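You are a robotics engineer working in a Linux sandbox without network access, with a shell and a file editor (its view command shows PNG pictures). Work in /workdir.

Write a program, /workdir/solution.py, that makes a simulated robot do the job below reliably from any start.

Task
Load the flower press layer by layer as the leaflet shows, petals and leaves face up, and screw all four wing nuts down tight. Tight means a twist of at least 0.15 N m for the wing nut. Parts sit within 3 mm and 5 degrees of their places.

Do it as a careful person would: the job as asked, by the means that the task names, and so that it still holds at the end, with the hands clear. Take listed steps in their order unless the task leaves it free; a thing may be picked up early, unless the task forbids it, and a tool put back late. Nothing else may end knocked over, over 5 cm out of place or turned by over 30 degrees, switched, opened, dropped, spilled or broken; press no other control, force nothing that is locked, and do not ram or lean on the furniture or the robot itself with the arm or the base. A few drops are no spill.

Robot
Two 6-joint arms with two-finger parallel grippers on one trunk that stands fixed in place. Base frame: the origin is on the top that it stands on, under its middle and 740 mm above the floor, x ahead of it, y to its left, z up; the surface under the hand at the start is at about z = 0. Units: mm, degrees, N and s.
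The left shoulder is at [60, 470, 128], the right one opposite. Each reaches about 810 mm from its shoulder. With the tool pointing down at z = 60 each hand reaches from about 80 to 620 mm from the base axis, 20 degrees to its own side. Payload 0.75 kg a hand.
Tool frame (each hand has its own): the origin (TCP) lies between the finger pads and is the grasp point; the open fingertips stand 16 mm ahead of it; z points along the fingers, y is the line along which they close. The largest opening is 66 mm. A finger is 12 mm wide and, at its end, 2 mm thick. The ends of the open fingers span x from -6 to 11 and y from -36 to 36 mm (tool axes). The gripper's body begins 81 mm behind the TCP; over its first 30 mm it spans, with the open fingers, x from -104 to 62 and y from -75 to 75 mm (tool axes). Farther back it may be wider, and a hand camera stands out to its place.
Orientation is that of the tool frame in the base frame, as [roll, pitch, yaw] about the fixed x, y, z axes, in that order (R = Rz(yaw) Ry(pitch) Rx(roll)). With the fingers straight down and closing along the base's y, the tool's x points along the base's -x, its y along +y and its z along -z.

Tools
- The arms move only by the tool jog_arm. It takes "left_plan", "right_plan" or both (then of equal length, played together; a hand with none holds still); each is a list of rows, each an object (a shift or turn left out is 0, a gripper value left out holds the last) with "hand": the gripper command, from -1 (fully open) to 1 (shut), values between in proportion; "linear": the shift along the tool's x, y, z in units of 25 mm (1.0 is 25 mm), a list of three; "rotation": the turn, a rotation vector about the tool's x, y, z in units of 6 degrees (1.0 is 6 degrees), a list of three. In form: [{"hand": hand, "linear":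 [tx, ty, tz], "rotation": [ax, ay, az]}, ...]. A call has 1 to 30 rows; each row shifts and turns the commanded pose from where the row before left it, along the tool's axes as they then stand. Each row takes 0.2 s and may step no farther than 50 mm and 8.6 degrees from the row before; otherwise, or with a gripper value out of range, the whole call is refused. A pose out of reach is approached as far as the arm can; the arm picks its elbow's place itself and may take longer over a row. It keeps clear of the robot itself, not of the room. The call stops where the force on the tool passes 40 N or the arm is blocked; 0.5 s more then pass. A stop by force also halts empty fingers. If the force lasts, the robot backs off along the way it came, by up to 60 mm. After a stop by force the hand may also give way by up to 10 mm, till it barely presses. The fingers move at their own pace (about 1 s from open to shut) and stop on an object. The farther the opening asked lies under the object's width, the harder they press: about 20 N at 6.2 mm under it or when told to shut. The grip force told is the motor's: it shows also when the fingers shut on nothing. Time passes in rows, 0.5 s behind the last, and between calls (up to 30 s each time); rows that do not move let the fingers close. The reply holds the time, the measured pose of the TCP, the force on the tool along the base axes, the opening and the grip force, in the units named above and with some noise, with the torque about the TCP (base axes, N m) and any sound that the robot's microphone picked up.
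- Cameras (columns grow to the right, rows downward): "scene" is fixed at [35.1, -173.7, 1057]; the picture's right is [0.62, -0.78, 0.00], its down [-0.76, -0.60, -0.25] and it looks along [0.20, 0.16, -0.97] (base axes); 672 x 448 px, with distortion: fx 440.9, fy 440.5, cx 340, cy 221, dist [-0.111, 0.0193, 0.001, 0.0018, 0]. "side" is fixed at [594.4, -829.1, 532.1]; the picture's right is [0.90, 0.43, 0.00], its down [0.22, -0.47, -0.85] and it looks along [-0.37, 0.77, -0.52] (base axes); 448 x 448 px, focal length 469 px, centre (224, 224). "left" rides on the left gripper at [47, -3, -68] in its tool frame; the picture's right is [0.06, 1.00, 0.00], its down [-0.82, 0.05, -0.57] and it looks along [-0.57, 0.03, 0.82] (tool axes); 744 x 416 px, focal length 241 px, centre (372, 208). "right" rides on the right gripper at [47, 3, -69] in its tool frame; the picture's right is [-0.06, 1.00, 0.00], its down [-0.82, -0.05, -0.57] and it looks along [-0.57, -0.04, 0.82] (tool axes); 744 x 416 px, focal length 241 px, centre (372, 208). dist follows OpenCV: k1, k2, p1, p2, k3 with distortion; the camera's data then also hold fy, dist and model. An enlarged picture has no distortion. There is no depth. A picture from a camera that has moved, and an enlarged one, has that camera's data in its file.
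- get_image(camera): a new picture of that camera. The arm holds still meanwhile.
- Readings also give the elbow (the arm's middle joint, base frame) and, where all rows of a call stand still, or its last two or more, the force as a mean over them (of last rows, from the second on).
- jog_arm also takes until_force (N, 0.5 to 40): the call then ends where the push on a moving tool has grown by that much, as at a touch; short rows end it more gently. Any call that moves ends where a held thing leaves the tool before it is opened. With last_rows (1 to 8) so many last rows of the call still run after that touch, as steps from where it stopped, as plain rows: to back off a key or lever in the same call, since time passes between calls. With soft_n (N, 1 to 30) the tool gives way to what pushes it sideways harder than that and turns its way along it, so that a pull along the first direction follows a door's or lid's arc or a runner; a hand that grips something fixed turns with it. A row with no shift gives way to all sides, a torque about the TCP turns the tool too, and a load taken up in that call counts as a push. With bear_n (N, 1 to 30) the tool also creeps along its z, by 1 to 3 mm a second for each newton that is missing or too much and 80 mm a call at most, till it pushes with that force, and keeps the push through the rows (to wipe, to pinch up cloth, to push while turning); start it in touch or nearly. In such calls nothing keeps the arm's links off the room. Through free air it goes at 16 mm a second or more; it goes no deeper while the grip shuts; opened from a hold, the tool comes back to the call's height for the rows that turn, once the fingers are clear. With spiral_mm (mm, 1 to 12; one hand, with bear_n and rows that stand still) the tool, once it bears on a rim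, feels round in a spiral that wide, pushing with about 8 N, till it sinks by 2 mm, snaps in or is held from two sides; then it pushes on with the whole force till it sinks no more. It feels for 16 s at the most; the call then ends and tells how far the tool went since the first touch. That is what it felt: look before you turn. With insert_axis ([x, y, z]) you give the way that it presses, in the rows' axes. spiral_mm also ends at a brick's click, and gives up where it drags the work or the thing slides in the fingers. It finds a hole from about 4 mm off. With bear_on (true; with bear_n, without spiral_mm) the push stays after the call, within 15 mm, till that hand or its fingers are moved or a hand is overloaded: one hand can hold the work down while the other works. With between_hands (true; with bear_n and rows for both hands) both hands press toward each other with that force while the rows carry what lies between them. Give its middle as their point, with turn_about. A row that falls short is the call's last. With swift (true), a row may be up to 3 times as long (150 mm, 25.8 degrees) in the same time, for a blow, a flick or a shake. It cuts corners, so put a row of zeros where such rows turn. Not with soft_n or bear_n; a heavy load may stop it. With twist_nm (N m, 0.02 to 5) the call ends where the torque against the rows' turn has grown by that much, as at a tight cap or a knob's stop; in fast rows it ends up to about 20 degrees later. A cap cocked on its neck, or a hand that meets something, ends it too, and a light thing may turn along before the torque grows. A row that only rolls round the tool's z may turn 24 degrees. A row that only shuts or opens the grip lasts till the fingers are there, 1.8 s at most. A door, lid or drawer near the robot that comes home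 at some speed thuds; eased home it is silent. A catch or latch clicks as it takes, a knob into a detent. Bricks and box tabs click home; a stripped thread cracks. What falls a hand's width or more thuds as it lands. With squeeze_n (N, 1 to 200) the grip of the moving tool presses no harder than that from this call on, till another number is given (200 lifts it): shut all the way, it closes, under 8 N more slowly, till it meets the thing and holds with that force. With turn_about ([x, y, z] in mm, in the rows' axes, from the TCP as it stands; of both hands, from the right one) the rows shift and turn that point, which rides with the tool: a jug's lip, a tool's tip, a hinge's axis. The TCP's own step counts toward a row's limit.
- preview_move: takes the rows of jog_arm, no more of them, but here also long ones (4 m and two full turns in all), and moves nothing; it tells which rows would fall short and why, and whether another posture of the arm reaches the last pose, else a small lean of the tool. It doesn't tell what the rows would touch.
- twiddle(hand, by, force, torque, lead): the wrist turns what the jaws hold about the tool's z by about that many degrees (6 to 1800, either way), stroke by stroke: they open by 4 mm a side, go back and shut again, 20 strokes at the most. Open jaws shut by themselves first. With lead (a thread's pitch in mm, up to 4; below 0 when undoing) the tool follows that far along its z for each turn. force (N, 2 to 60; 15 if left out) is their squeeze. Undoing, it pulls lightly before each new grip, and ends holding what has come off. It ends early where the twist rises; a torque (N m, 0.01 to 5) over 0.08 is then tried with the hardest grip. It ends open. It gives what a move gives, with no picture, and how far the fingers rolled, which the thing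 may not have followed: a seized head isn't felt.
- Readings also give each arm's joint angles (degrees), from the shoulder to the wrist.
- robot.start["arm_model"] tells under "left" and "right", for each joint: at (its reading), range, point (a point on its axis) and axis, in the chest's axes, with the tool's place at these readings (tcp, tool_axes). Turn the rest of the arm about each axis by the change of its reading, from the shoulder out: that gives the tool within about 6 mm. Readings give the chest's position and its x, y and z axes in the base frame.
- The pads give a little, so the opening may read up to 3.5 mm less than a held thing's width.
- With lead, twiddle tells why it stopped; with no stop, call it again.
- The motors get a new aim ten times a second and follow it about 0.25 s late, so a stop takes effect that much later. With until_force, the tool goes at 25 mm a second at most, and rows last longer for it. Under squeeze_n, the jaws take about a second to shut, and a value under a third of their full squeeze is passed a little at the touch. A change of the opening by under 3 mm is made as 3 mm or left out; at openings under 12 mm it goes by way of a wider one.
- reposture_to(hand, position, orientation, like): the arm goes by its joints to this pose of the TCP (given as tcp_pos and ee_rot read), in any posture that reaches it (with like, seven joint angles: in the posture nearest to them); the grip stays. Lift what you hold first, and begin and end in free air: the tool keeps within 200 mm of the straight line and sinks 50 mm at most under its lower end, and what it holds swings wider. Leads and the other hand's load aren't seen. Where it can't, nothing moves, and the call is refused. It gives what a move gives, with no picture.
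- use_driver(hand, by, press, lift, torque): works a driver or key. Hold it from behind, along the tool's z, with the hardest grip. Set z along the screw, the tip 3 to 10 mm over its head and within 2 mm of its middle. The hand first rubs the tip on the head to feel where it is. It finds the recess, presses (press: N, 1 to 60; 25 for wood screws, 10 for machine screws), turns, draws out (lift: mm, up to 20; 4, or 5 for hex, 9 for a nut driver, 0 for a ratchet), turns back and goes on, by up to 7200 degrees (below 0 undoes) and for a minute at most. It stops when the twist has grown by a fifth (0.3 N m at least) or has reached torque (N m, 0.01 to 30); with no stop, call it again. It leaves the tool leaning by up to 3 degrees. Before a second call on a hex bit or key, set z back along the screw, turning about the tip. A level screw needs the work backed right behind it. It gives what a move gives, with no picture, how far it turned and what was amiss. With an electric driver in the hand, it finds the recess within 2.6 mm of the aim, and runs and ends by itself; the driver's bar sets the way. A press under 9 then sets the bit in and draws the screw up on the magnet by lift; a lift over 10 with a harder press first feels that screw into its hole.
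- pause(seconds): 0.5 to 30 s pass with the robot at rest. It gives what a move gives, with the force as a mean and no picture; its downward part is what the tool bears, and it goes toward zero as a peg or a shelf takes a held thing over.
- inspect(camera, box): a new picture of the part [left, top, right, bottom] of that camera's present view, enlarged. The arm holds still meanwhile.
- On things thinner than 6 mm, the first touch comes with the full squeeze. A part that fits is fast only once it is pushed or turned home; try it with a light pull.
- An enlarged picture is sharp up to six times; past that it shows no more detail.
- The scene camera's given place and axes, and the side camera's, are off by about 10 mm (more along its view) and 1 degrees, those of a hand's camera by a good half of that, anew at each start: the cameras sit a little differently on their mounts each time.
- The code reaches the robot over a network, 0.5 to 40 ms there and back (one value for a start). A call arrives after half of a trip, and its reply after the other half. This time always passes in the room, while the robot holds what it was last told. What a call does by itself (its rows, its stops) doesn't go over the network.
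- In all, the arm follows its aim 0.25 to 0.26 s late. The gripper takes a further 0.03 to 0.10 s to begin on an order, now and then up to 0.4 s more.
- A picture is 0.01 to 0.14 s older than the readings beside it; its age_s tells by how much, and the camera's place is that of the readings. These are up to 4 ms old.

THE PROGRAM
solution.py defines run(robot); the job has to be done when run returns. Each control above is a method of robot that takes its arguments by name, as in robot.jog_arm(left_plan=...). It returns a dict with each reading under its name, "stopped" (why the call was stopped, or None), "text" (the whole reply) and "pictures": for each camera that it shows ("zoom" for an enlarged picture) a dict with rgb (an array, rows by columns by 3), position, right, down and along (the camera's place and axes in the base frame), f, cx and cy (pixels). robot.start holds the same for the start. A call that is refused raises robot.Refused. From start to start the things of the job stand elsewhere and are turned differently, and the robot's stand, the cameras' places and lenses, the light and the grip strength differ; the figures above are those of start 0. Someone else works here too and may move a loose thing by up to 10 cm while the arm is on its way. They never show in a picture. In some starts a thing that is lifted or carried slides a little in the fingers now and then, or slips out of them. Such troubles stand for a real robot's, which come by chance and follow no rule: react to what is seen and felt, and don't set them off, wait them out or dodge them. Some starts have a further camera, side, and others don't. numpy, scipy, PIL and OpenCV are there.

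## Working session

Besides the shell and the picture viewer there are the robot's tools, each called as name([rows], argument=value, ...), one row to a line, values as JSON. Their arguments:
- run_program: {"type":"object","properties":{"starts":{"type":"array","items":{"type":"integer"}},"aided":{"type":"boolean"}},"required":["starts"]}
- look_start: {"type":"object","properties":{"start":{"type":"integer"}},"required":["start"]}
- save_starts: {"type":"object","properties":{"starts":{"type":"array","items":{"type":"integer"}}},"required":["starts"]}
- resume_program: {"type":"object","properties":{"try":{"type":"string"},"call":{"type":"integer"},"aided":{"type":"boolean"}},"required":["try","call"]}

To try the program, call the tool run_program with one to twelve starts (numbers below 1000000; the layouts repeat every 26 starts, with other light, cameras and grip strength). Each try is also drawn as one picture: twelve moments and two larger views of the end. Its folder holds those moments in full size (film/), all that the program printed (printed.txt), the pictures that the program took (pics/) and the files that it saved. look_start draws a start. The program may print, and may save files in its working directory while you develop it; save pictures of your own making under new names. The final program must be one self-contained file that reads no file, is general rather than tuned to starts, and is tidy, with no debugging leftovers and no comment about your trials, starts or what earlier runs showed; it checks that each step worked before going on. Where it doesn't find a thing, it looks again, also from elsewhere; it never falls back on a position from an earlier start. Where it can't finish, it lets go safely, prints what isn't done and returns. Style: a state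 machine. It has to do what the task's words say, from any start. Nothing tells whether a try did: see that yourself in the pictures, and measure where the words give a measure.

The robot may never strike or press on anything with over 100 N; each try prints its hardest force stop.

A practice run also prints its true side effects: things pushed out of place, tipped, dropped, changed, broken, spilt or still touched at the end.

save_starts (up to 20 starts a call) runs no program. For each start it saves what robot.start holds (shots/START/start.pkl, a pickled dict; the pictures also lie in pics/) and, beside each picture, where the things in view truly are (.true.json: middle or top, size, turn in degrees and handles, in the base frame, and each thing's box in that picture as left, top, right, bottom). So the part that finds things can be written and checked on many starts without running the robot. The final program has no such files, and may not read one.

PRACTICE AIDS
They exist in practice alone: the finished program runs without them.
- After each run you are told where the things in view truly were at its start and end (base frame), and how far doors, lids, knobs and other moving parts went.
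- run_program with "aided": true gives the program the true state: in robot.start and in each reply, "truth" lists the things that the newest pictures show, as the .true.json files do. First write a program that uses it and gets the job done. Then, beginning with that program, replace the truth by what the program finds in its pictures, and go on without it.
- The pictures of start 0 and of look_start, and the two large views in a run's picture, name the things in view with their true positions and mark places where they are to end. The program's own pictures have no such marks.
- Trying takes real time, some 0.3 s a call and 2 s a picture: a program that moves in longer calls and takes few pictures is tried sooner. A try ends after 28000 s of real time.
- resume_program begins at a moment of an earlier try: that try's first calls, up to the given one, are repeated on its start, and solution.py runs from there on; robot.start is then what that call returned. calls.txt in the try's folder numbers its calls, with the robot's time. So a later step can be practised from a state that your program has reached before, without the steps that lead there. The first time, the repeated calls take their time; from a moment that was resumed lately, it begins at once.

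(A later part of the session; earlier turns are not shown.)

View /workdir/v/a.png

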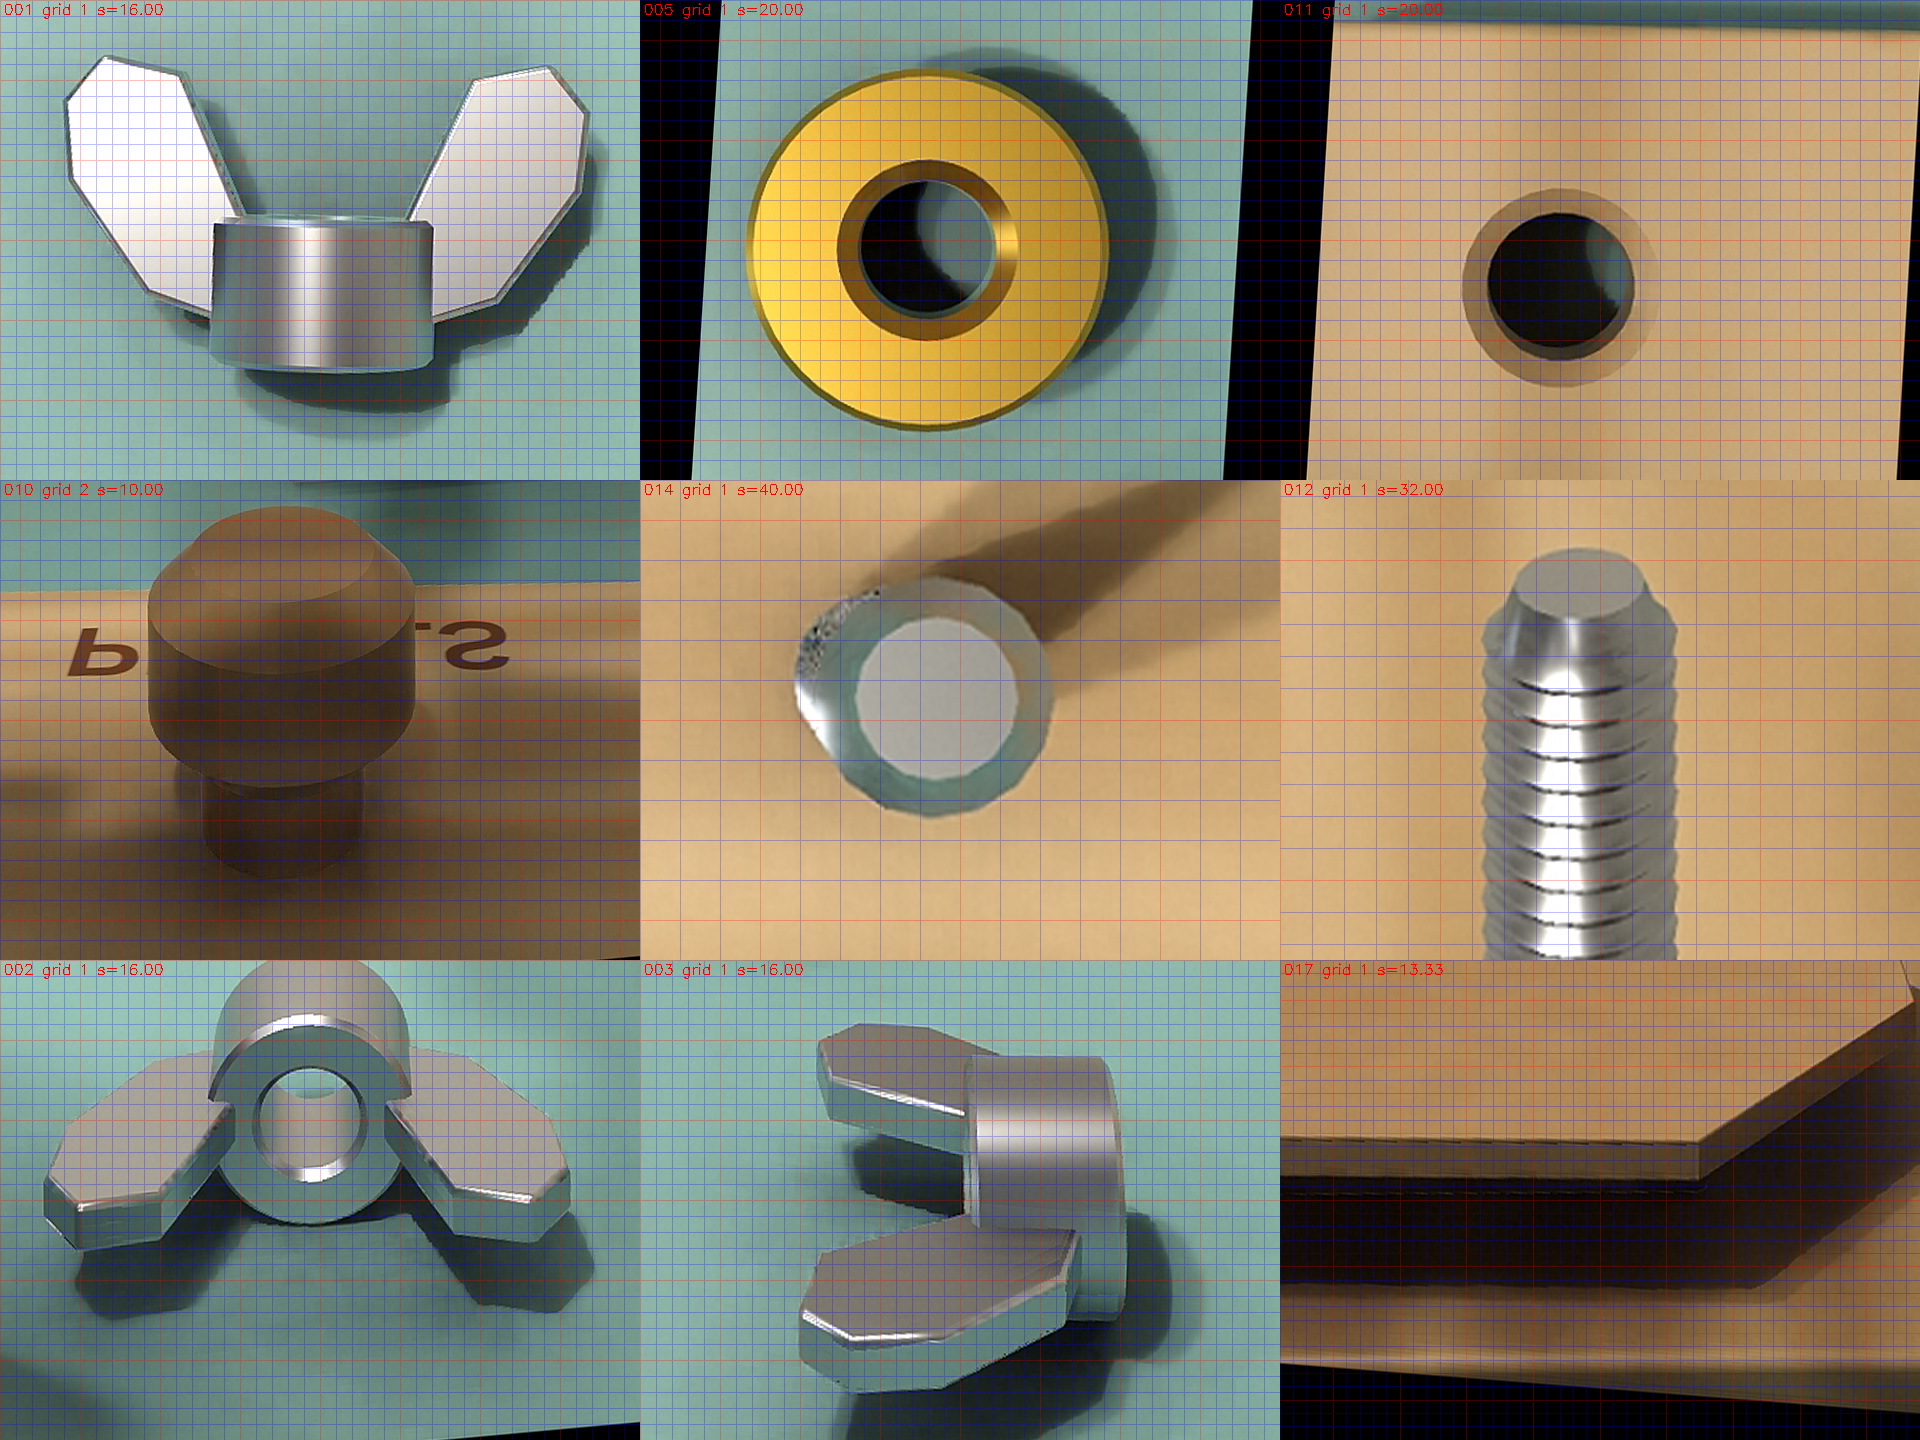

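View /workdir/v/b.png

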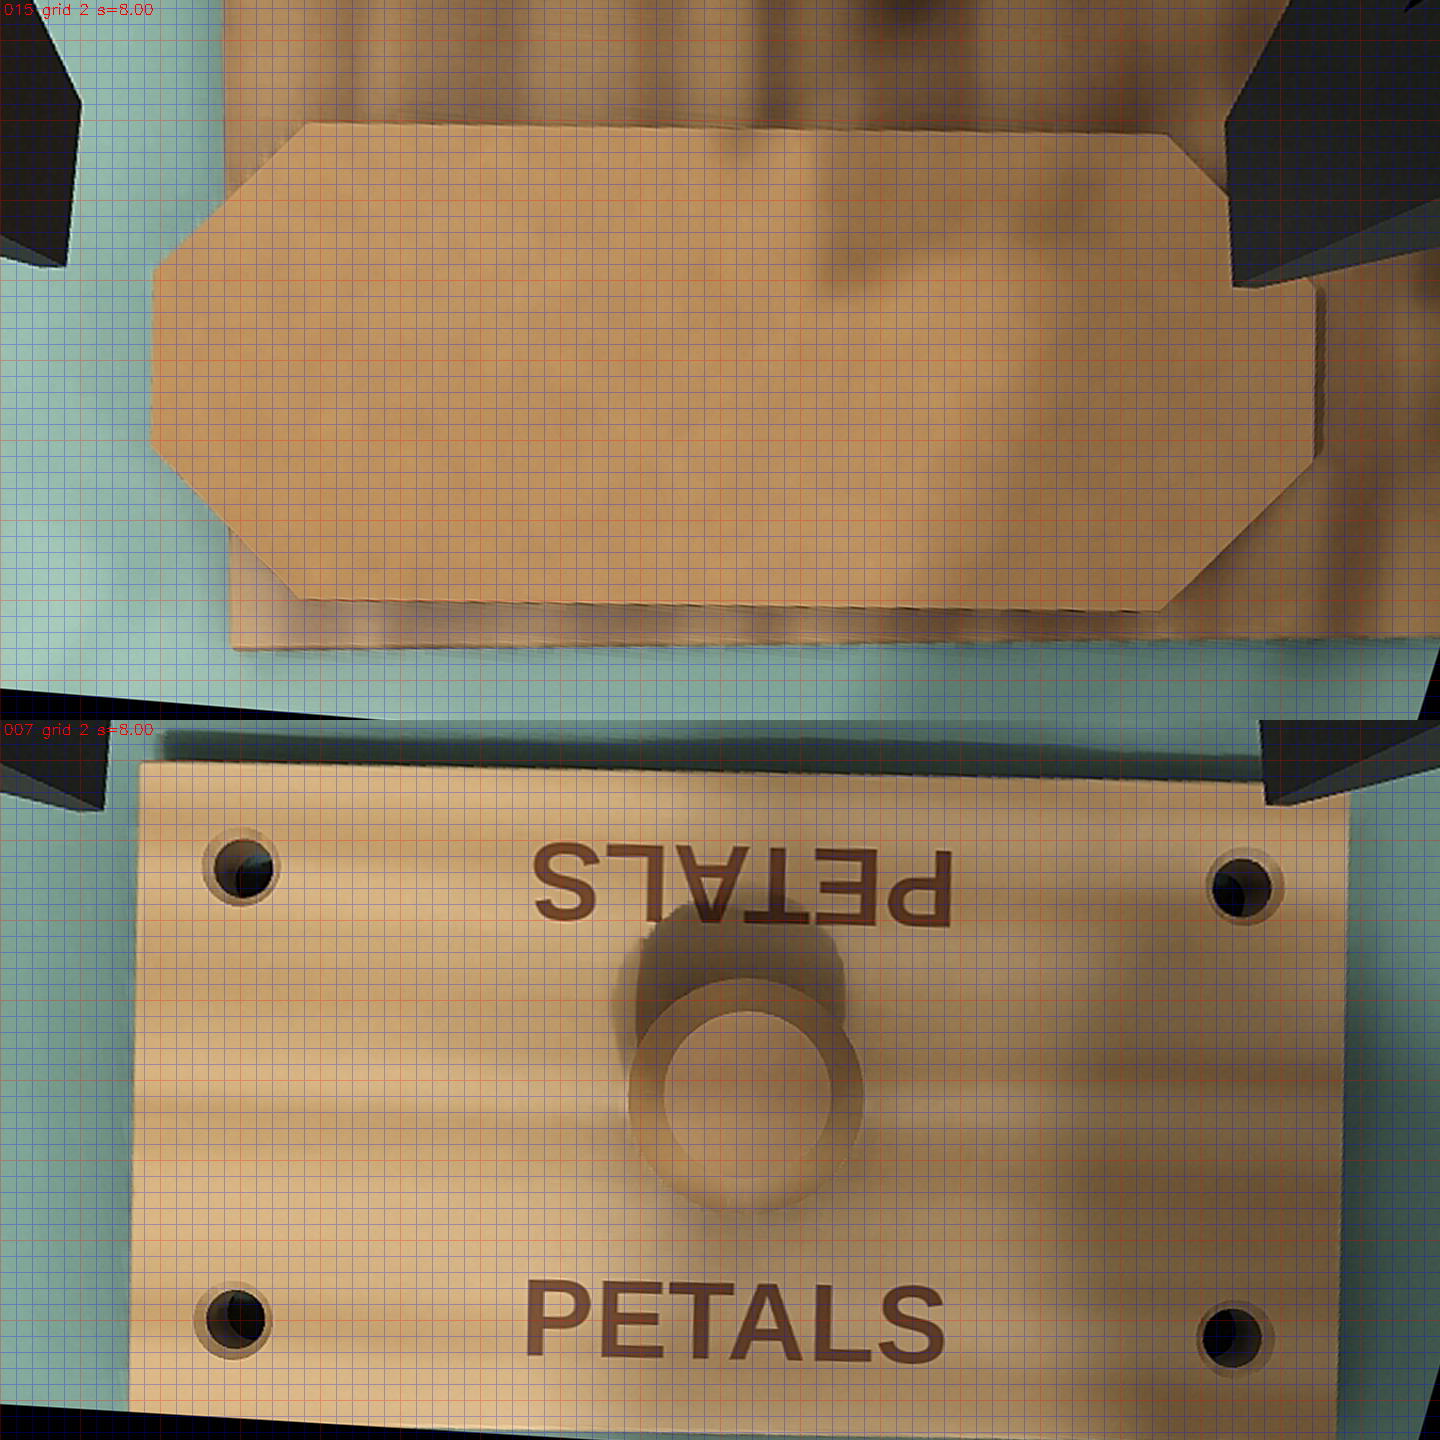

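```bash
cd /workdir; ls; ls dev runs; cat dev/kin.py; cat dev/bot1.py
```

```text
dev
mont.py
pics
runs
shots
solution.py
start0
t1.py
t2.py
t3.py
t4.py
t5.py
t6.py
t7.py
t8.py
t9.py
tr.py
v
dev:
base0.py
bot1.py
kin.py
m.py
plot.py
vis0.py

runs:
002_start1
004_start0
005_start0
006_start0
006_start8
006_start9
007_start0
008_start0
008_start8
009_start0
import numpy as np
from scipy.spatial.transform import Rotation as Rot
def rx(a): c,s=np.cos(np.radians(a)),np.sin(np.radians(a)); return np.array([[1,0,0],[0,c,-s],[0,s,c]])
def ry(a): c,s=np.cos(np.radians(a)),np.sin(np.radians(a)); return np.array([[c,0,s],[0,1,0],[-s,0,c]])
def rz(a): c,s=np.cos(np.radians(a)),np.sin(np.radians(a)); return np.array([[c,-s,0],[s,c,0],[0,0,1]])
def T_(R=None,p=(0,0,0)):
    T=np.eye(4); T[:3,3]=p
    if R is not None: T[:3,:3]=R
    return T
def inv(T):
    R=T[:3,:3].T; return T_(R,-R@T[:3,3])
SG={'left':np.array([-1,1,1,-1,1,-1.]),'right':np.array([1,1,1,1,1,1.])}
SH={'left':np.array([60,470,128.1]),'right':np.array([60,-470,128.1])}
L3=199.8
def frames(h,q):
    a=np.asarray(q)*SG[h]
    R1=rz(a[0]); p=SH[h]
    R2=R1@ry(a[1]); pe=p+R2@[60,0,300]
    R3=R2@ry(a[2]-90); R4=R3@rx(a[3]); pw=pe+R3@[300,0,0]
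    R5=R4@ry(a[4]); R6=R5@rx(a[5])
    pt=pw+R5@[L3,0,0]
    s=SG[h]
    axes=np.array([[0,0,s[0]],R1[:,1],R1[:,1],R3[:,0]*s[3],R4[:,1],R5[:,0]*s[5]])
    pts=np.array([p,p,pe,pw,pw,pw])
    return T_(R6@ry(90),pt),axes,pts
def fk(h,q): return frames(h,q)[0]
def jac(h,q):
    T,a,p=frames(h,q); return np.vstack([np.cross(a,T[:3,3]-p).T,a.T])
def ik(h,T,q0):
    q=np.array(q0,float)
    for i in range(30):
        Tq=fk(h,q); e=np.r_[T[:3,3]-Tq[:3,3],Rot.from_matrix(T[:3,:3]@Tq[:3,:3].T).as_rotvec()]
        d=np.degrees(np.linalg.solve(jac(h,q),e)); q+=d*min(1,20/max(1e-9,abs(d).max()))
        if abs(d).max()<1e-5: break
    return q
def pose_of(r,h): return T_(Rot.from_euler('xyz',r[h+'_ee_rot'],degrees=True).as_matrix(),r[h+'_tcp_pos'])
def q_of(r,h): return np.delete(np.array(r[h+'_joint angles']),2)
def cam_of(p): return T_(np.c_[p['right'],p['down'],p['along']],p['position'])
import cv2, time, pickle
def down(yaw=0,tilt=0,roll=0): return rz(yaw)@ry(-tilt)@rx(roll)@np.diag([-1.,1,-1])
class Bot:
    def __init__(s,robot):
        s.r=robot; s.st=dict(robot.start); s.grip={'left':-1,'right':-1}
        s.cmd={h:pose_of(s.st,h) for h in ('left','right')}; s.log=[]; s.n=0
    def note(s,kind,r,**k):
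        s.st.update(r)
        e={a:b for a,b in s.st.items() if a not in('pictures','text','arm_model')}
        e.update(kind=kind,cmd={h:s.cmd[h].copy() for h in s.cmd},**k)
        if kind=='pic':
            p=list(r['pictures'].values())[0]; e['pic']={a:b for a,b in p.items() if a!='rgb'}
            s.n+=1; e['file']=f'i{s.n:03d}.png'; cv2.imwrite(e['file'],p['rgb'][...,::-1])
        s.log.append(e); return r
    def save(s): pickle.dump(s.log,open('log.pkl','wb'))
    def rows_to(s,h,Ts):
        out=[]
        for T in Ts:
            D=inv(s.cmd[h])@T
            out.append({'hand':s.grip[h],'linear':[float(x) for x in D[:3,3]/25],'rotation':[float(x) for x in Rot.from_matrix(D[:3,:3]).as_rotvec(degrees=True)/6]})
            s.cmd[h]=T.copy()
        return out
    def play(s,h,Ts,**k):
        for i in range(0,len(Ts),30):
            r=s.note('jog',s.r.jog_arm(**{h+'_plan':s.rows_to(h,Ts[i:i+30])},**k),hand=h)
            if r['stopped']: print('STOP',r['stopped']); break
        return r
    def line(s,h,T,step=30,ang=8):
        T0=s.cmd[h]; rv=Rot.from_matrix(T0[:3,:3].T@T[:3,:3]).as_rotvec(degrees=True)
        n=int(max(1,np.ceil(np.linalg.norm(T[:3,3]-T0[:3,3])/step),np.ceil(np.linalg.norm(rv)/ang)))
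        return [T_(T0[:3,:3]@Rot.from_rotvec(rv*u,degrees=True).as_matrix(),T0[:3,3]*(1-u)+T[:3,3]*u) for u in np.arange(1,n+1)/n]
    def go(s,h,p,R=None,step=30,**k):
        T=p if R is None else T_(R,p)
        return s.play(h,s.line(h,T,step),**k)
    def gap(s,h,g,n=5,**k):
        s.grip[h]=1-2*g/66
        return s.play(h,[s.cmd[h]]*n,**k)
    def pic(s,cam,box=None,tag=''):
        r=s.r.get_image(camera=cam) if box is None else s.r.inspect(camera=cam,box=[float(x) for x in box])
        s.note('pic',r,cam=cam,tag=tag); return list(r['pictures'].values())[0]
def truth(b,name): return [t for t in b.st['truth'] if t['name']==name]
def proj(p,X):
    c=(np.atleast_2d(X)-p['position'])@np.c_[p['right'],p['down'],p['along']]
    return c[:,:2]/c[:,2:]*p['f']+[p['cx'],p['cy']]
```

```bash
cd /workdir; cat dev/vis0.py; cat dev/m.py; cat dev/t2.py; cat dev/t5.py; cat shots/0/pics/*scene*.true.json 2>/dev/null | head -c 4000; ls shots/0 shots/0/pics
```

```text
import numpy as np, cv2, pickle
from kin import *
def load(run):
    L=pickle.load(open(run+'/log.pkl','rb'))
    for e in L:
        if e['kind']=='pic': e['path']=run+'/'+e['file']
    return L
def rgb(e): return cv2.imread(e['path'])[...,::-1].astype(np.float32)
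def prj(K,Xc): return Xc[:,:2]/Xc[:,2:]*K['f']+[K['cx']-.5,K['cy']-.5]
def app(T,X): return np.asarray(X)@T[:3,:3].T+T[:3,3]
def expm(x): return T_(Rot.from_rotvec(x[3:]).as_matrix(),x[:3])
def logm(T): return np.r_[T[:3,3],Rot.from_matrix(T[:3,:3]).as_rotvec()]
class Prism:
    def __init__(s,poly,z0,z1,c=(0,0)):
        s.P=np.array(poly,float)+c; s.z0,s.z1=z0,z1
        d=np.roll(s.P,-1,0)-s.P; n=np.c_[d[:,1],-d[:,0]]/np.linalg.norm(d,axis=1)[:,None]
        s.n=n
        s.N=np.vstack([np.c_[n,0*n[:,0]],[0,0,1],[0,0,-1]]); s.D=np.r_[(n*s.P).sum(1),z1,-z0]
    def hides(s,eye,X,m=0.3):
        a=s.N@eye-(s.D-m); b=X@s.N.T-(s.D-m)
        with np.errstate(all='ignore'): t=a/(a-b)
        lo=np.where((a>0)&(b<=0),t,0).max(1); hi=np.where((a<=0)&(b>0),t,1).min(1)
        return (lo<hi)&~((a>0)&(b>0)).any(1)
def rect(a,b): return [(a,-b),(a,b),(-a,b),(-a,-b)]
def circ(r,n=16): t=np.arange(n)*2*np.pi/n; return np.c_[r*np.cos(t),r*np.sin(t)]
def seg(a,b,n,out,m=0.04):
    a,b=np.array(a,float),np.array(b,float); u=np.linspace(m,1-m,n)[:,None]
    X=a+(b-a)*u; return np.c_[X,np.tile((b-a)/np.linalg.norm(b-a),(n,1)),np.tile(out,(n,1))]
def stud_sides(eye,c,r,z0,z1,n):
    d=eye[:2]-c; L=np.linalg.norm(d); d=d/L; k=min(r/L,.99); p=np.array([-d[1],d[0]])
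    out=[]
    for s in(1,-1):
        o=d*k+s*p*np.sqrt(1-k*k); out.append(seg([*(c+o*r),z0],[*(c+o*r),z1],n,[*o,0],0))
    return np.vstack(out)
def ring(c,r,z,n,sg=1):
    t=np.arange(n)*2*np.pi/n; o=np.c_[np.cos(t),np.sin(t),0*t]
    return np.c_[o*r+[*c,z],-o[:,1],o[:,0],0*t,o*sg]
def normals(K,T,E):
    Xc=app(T,E[:,:3]); uv=prj(K,Xc); t=prj(K,Xc+E[:,3:6]@T[:3,:3].T*.1)-uv
    t/=np.linalg.norm(t,axis=1)[:,None]+1e-12; n=np.c_[t[:,1],-t[:,0]]
    o=prj(K,Xc+E[:,6:9]@T[:3,:3].T*.1)-uv; n*=np.where((o*n).sum(1)<0,-1,1)[:,None]
    return Xc,uv,n
def profiles(img,uv,n,reach,step=1.):
    s=np.arange(-reach,reach+1e-6,step); t=np.c_[-n[:,1],n[:,0]]; P=0
    for w in(-1.5,0,1.5):
        m=(uv+t*w)[:,None]+n[:,None]*s[None,:,None]
        P=P+cv2.remap(img,m.astype(np.float32),None,cv2.INTER_LINEAR,borderMode=cv2.BORDER_REPLICATE)
    return s,P/3
def peaks(G,s,thr,soft):
    g=G[:,1:-1]; ok=(g>=G[:,:-2])&(g>G[:,2:])&(g>thr)
    sc=np.where(ok,g*np.exp(-.5*(s[1:-1]/soft)**2),0); k=sc.argmax(1)+1; i=np.arange(len(G))
    a,b,c=G[i,k-1],G[i,k],G[i,k+1]
    return s[k]+(s[1]-s[0])*.5*(a-c)/np.minimum(a-2*b+c,-1e-9),sc.max(1)>0
def jacob(K,T,Xo,n):
    Xc=app(T,Xo); g=K['f']*np.c_[n/Xc[:,2:],-(n*Xc[:,:2]).sum(1)/Xc[:,2]**2]@T[:3,:3]
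    return np.c_[g,np.cross(Xo,g)]
#!/usr/bin/env python3
"""montage: m.py out cols [scale] files..."""
import sys,numpy as np,cv2,os
out=sys.argv[1];cols=int(sys.argv[2]);sc=float(sys.argv[3]);fs=sys.argv[4:]
ims=[cv2.imread(f) for f in fs]
ims=[cv2.resize(i,None,fx=sc,fy=sc,interpolation=cv2.INTER_AREA if sc<1 else cv2.INTER_CUBIC) for i in ims]
H=max(i.shape[0] for i in ims);W=max(i.shape[1] for i in ims)
rows=(len(ims)+cols-1)//cols
M=np.zeros((H*rows,W*cols,3),np.uint8)
for k,(i,f) in enumerate(zip(ims,fs)):
    cv2.putText(i,os.path.basename(f)[:-4],(3,14),0,0.5,(0,0,255),1)
    M[k//cols*H:k//cols*H+i.shape[0],k%cols*W:k%cols*W+i.shape[1]]=i
cv2.imwrite(out,M)
{"time_s": 0.0, "things": [{"name": "press base", "centre": [299.0, -99.0, 37.0], "size": [152.0, 84.0, 73.0], "yaw": -4.0, "tilt": 0, "foot_top_z": [0.0, 73.0], "box": [342, 189, 407, 256]}, {"name": "press card", "centre": [181.0, 56.0, 18.0], "size": [146.0, 60.0, 3.0], "yaw": 9.0, "tilt": 0, "foot_top_z": [16.0, 19.0], "box": [273, 193, 317, 248]}, {"name": "blotter", "centre": [338.0, 177.0, 17.0], "size": [146.0, 60.0, 2.0], "yaw": 9.0, "tilt": 0, "foot_top_z": [16.0, 18.0], "box": [278, 122, 319, 172]}, {"name": "press card", "centre": [165.0, 144.0, 18.0], "size": [146.0, 60.0, 3.0], "yaw": 11.0, "tilt": 0, "foot_top_z": [16.0, 19.0], "box": [242, 177, 285, 231]}, {"name": "blotter", "centre": [305.0, 354.0, 17.0], "size": [146.0, 60.0, 2.0], "yaw": 12.0, "tilt": 0, "foot_top_z": [16.0, 18.0], "box": [219, 109, 257, 142]}, {"name": "press card", "centre": [148.0, 233.0, 18.0], "size": [146.0, 60.0, 3.0], "yaw": 12.0, "tilt": 0, "foot_top_z": [16.0, 19.0], "box": [212, 162, 254, 215]}, {"name": "blotter", "centre": [354.0, 88.0, 17.0], "size": [146.0, 60.0, 2.0], "yaw": 12.0, "tilt": 0, "foot_top_z":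 [16.0, 18.0], "box": [309, 137, 347, 188]}, {"name": "press card", "centre": [132.0, 321.0, 18.0], "size": [146.0, 60.0, 3.0], "yaw": 9.0, "tilt": 0, "foot_top_z": [16.0, 19.0], "box": [182, 147, 225, 198]}, {"name": "press pad", "centre": [321.0, 265.0, 19.0], "size": [146.0, 60.0, 5.0], "yaw": 11.0, "tilt": 0, "foot_top_z": [16.0, 21.0], "box": [248, 110, 286, 157]}, {"name": "top board", "centre": [465.0, -259.0, 19.0], "size": [150.0, 82.0, 38.0], "yaw": -82.0, "tilt": 0, "foot_top_z": [0.0, 38.0], "box": [475, 200, 498, 241]}, {"name": "collar", "centre": [464.0, -47.0, 5.0], "size": [18.0, 18.0, 9.0], "yaw": -123.0, "tilt": 0, "foot_top_z": [0.0, 9.0], "box": [393, 159, 400, 166]}, {"name": "collar", "centre": [186.0, -185.0, 5.0], "size": [18.0, 18.0, 9.0], "yaw": -80.0, "tilt": 0, "foot_top_z": [0.0, 9.0], "box": [371, 276, 378, 284]}, {"name": "collar", "centre": [292.0, -318.0, 5.0], "size": [18.0, 18.0, 9.0], "yaw": -16.0, "tilt": 0, "foot_top_z": [0.0, 9.0], "box": [440, 276, 449, 284]}, {"name": "collar", "centre": [274.0, -276.0, 5.0], "size": [18.0, 18.0, 9.0], "yaw": -7.0, "tilt": 0, "foot_top_z": [0.0, 9.0], "box": [422, 271, 430, 278]}, {"name": "wing nut", "centre": [129.0, -61.0, 7.0], "size": [33.0, 14.0, 19.0], "yaw": 88.0, "tilt": 90, "foot_top_z": [0.0, 14.0], "box": [315, 260, 326, 271]}, {"name": "wing nut", "centre": [191.0, -244.0, 7.0], "size": [33.0, 14.0, 19.0], "yaw": -99.0, "tilt": 90, "foot_top_z": [0.0, 14.0], "box": [389, 288, 400, 301]}]}shots/0:
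pics
start.pkl

shots/0/pics:
000_left.json
000_left.png
000_left.true.json
000_right.json
000_right.png
000_right.true.json
000_scene.json
000_scene.png
000_scene.true.json
000_side.json
000_side.png
000_side.true.jsoncat: dev/t2.py: No such file or directory
cat: dev/t5.py: No such file or directory
```

View /workdir/start0/pics/000_scene.png

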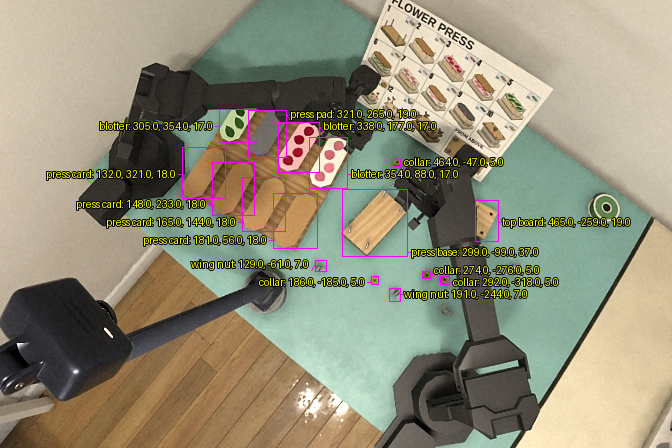

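```bash
cd /workdir; cat t2.py; echo ------; cat t5.py; echo -----; cat t3.py | head -60
```

```text
import sys; sys.path.insert(0,'dev')
from vis0 import *
np.set_printoptions(precision=2,suppress=True,linewidth=200)
G0=dict(a=75,b=41,zt=19,zb=5,sx=63,sy=29,r=3,top=73,ch=.8,rt=2.3)
def model(eye,g,studs=True):
    a,b=g['a'],g['b']; P=Prism(rect(a,b),g['zb'],g['zt']); E=[];kind=[]
    for i in range(4):
        p,q=P.P[i],P.P[(i+1)%4]; front=P.n[i]@(eye[:2]-p)>0
        z=g['zb'] if front else g['zt']; n=40 if i%2 else 24
        E.append(seg([*p,z],[*q,z],n,[*P.n[i],0])); kind+=[0]*n
        E.append(seg([*p,g['zt']],[*q,g['zt']],n,[*P.n[i],0])); kind+=[2 if P.n[i]@(eye[:2]-p)>25 else -1]*n
    S=[]
    for c in rect(g['sx'],g['sy']):
        c=np.array(c,float); S.append(Prism(circ(g['r']),g['zt'],g['top']-1,c))
        far=np.linalg.norm(eye[:2]-c)>10
        E.append(stud_sides(eye,c,g['r'],g['zt']+2,g['top']-3,12)); kind+=[1 if far else -1]*24
        R=ring(c,g['r'],g['top']-g['ch'],24); E.append(R); kind+=list(np.where(R[:,6:8]@(eye[:2]-c)/np.linalg.norm(eye[:2]-c)<-.3,1,-1))
        R=ring(c,g['r'],g['zt'],24); E.append(R); kind+=list(np.where(R[:,6:8]@(eye[:2]-c)/np.linalg.norm(eye[:2]-c)>.3,1,-1))
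    E=np.vstack(E); kind=np.array(kind)
    for s in S: kind[s.hides(eye,E[:,:3],np.where(1,0.3,0))]=-1
    for s in S: kind[(kind!=1)&s.hides(eye,E[:,:3],-1.5)]=-1
    if not studs: kind[kind>0]=-1
    return E,kind
def measure(img,K,T,g,reach,studs):
    E,kind=model(inv(T)[:3,3],g,studs); Xc,uv,n=normals(K,T,E)
    H,W=img.shape[:2]; ok=(kind>=0)&(uv[:,0]>3)&(uv[:,0]<W-4)&(uv[:,1]>3)&(uv[:,1]<H-4)
    s,P=profiles(img,uv,n,reach,1 if reach>6 else .5); D=np.gradient(P,s,axis=1)
    warm=-(D[...,0]-D[...,1]*1.0); mag=np.linalg.norm(D,axis=2)
    if reach>8: Gr=warm; thr=4
    else: Gr=mag; thr=5
    d,f=peaks(Gr,s,thr,reach*.7)
    dark=P.max(2)[:,len(s)//2-2:len(s)//2+3].max(1)<60
    return E,kind,uv+n*d[:,None],n,ok&f&~dark
def fit(img,K,T,g,sched):
    for reach,studs in sched:
        E,kind,e,n,ok=measure(img,K,T,g,reach,studs)
        for it in range(6):
            r=((e-prj(K,app(T,E[:,:3])))*n).sum(1)[ok]; J=jacob(K,T,E[ok,:3],n[ok])
            c=max(.7,reach*.8**(it*2)*.7); w=1/(1+(r/c)**2)**2
            lam=np.r_[[1/5**2]*3,[1/.03**2]*3]*(3 if reach>8 else .01)
            A=J.T@(J*w[:,None]); T=T@expm(np.linalg.solve(A+np.diag(lam),J.T@(w*r)))
    return T,(E,kind,e,n,ok),A,r
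if __name__=='__main__':
  out=[]
  for run in sys.argv[1:]:
    L=load(run); ims=[]
    t=[x for x in L[0]['truth'] if x['name']=='press base'][0]; B=T_(rz(t['yaw']),[*t['centre'][:2],0])
    for e in L:
        if e.get('tag')!='zoom': continue
        img=cv2.GaussianBlur(rgb(e),(0,0),.7); K=e['pic']; T0=inv(cam_of(K))@B
        T,m,A,r=fit(img,K,T0,G0,[(80,0),(60,0),(40,0),(25,0),(12,0),(8,1),(5,1),(3,1)])
        print(e['file'],e['cam'],len(r),np.median(abs(r)).round(2),(abs(r)<1).mean().round(2),logm(T0@inv(T))*[1,1,1,57.3,57.3,57.3])
        out.append((run,e,T,(abs(r)<1).mean(),len(r)))
        im=cv2.imread(e['path']); E,kind,_,_,ok=m
        for p,o in zip(prj(K,app(T,E[kind>=0,:3])),ok[kind>=0]): cv2.circle(im,tuple(np.round(p*16).astype(int)),16,(0,0,255) if o else (255,0,0),-1,cv2.LINE_AA,4)
        cv2.imwrite('v/f_'+run[-1]+e['file'],im)
  pickle.dump(out,open('v/fits.pkl','wb'))
------
exec(open('t4.py').read().split("for run in")[0])
for run in ['runs/006_start0','runs/006_start8','runs/006_start9']:
  for h in('right','left'):
    d=[x for x in D if x[0]==run and x[1]['cam']==h and x[3] is not None]
    e=d[0][1]; t=[x for x in e['truth'] if x['name']=='press base'][0]; B=T_(rz(t['yaw']),[*t['centre'][:2],0])
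    Cg=[inv(pose_of(x[1],h))@cam_of(x[1]['pic']) for x in d]
    Cm=Cg[0]@expm(np.mean([logm(inv(Cg[0])@c) for c in Cg],0))
    if run[-1]=='9' and h=='right':
        for x,c in zip(d,Cg): print(q_of(x[1],h),c[:3,3],'ik-q',ik(h,pose_of(x[1],h),q_of(x[1],h))-q_of(x[1],h),'fk-p',fk(h,q_of(x[1],h))[:3,3]-x[1][h+'_tcp_pos'],x[1]['chest position'])
    for src in('cam','tcp','q'):
      Q=[{'cam':ik(h,cam_of(x[1]['pic'])@inv(Cm),q_of(x[1],h)),'tcp':ik(h,pose_of(x[1],h),q_of(x[1],h)),'q':q_of(x[1],h)}[src] for x in d]
      Gv=[grav(h,q) for q in Q]
      def res(x,mode):
        out=[]
        for q,g,dd in zip(Q,Gv,d):
            qq=q+x[:6]+x[15:21]*g*(mode>0)
            C=fk(h,qq)@Cm@expm(x[6:12]*[1,1,1,.01745,.01745,.01745]); Bx=B@T_(rz(x[14]),[x[12],x[13],0])
            out+=list(logm(inv(dd[3])@inv(C)@Bx)*[1,1,1,57.3*3,57.3*3,57.3*3])
        return np.r_[out,x[:6]/10,x[6:9]/10,x[9:12]/1,x[12:15]*2,x[15:]/10]
      s=least_squares(res,np.zeros(21),args=(1,),loss='cauchy'); x=s.x; r=s.fun[:6*len(d)].reshape(-1,6)/[1,1,1,3,3,3]
      print(run,h,src,'  med',np.median(abs(r),0)*1.48,'off',x[:6],'sag',x[15:21])
-----
from t2 import *
data=[]
for run in ['runs/006_start0','runs/006_start8','runs/006_start9']:
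    L=load(run)
    t=[x for x in L[0]['truth'] if x['name']=='press base'][0]; B=T_(rz(t['yaw']),[*t['centre'][:2],0])
    for e in L:
        if e.get('tag')=='zoom': data.append([run,e,cv2.GaussianBlur(rgb(e),(0,0),.7),inv(cam_of(e['pic']))@B,None])
g=dict(G0,zt=23,zb=11)
names=['b','zt','zb','sx','sy','r']
for rnd in range(8):
    S=np.zeros((len(names),)*2); v=np.zeros(len(names)); good=0; inl=[]
    for d in data:
        run,e,img,T0,T=d; K=e['pic']
        if T is None or d[-1] is None: T,m,A,r=fit(img,K,T0,g,[(80,0),(60,0),(40,0),(25,0),(12,0),(8,1),(8,1),(5,1),(3,1)])
        else: T,m,A,r=fit(img,K,T,g,[(5,1),(3,1)])
        q=(abs(r)<1).sum()/max(1,(m[1]>=0).sum()*(m[4].mean()/max(1e-3,(m[1]>=0).mean()))); inl.append((abs(r)<.7).mean())
        d[4]=T if (abs(r)<1).mean()>.85 else None
        if (abs(r)<1).mean()<.8: continue
        good+=1
        E,kind,ee,n,ok=m; eye=inv(T)[:3,3]; u0=prj(K,app(T,E[:,:3]))
        Jg=np.array([((prj(K,app(T,model(eye,dict(g,**{k:g[k]+.01}))[0][:,:3]))-u0)*n).sum(1)[ok]/.01 for k in names]).T
        J=jacob(K,T,E[ok,:3],n[ok]); w=1/(1+(r/1.)**2)**2
        Jp=Jg-J@np.linalg.solve(J.T@(J*w[:,None]),J.T@(Jg*w[:,None]))
        S+=Jp.T@(Jp*w[:,None]); v+=Jp.T@(w*r)
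    dx=np.linalg.solve(S,v)
    for k,x in zip(names,dx): g[k]+=x*1.3
    print(rnd,good,np.mean(inl).round(3),{k:round(float(g[k]),2) for k in names})
pickle.dump([(d[0],d[1],d[3],d[4]) for d in data],open('v/fits.pkl','wb'))
```

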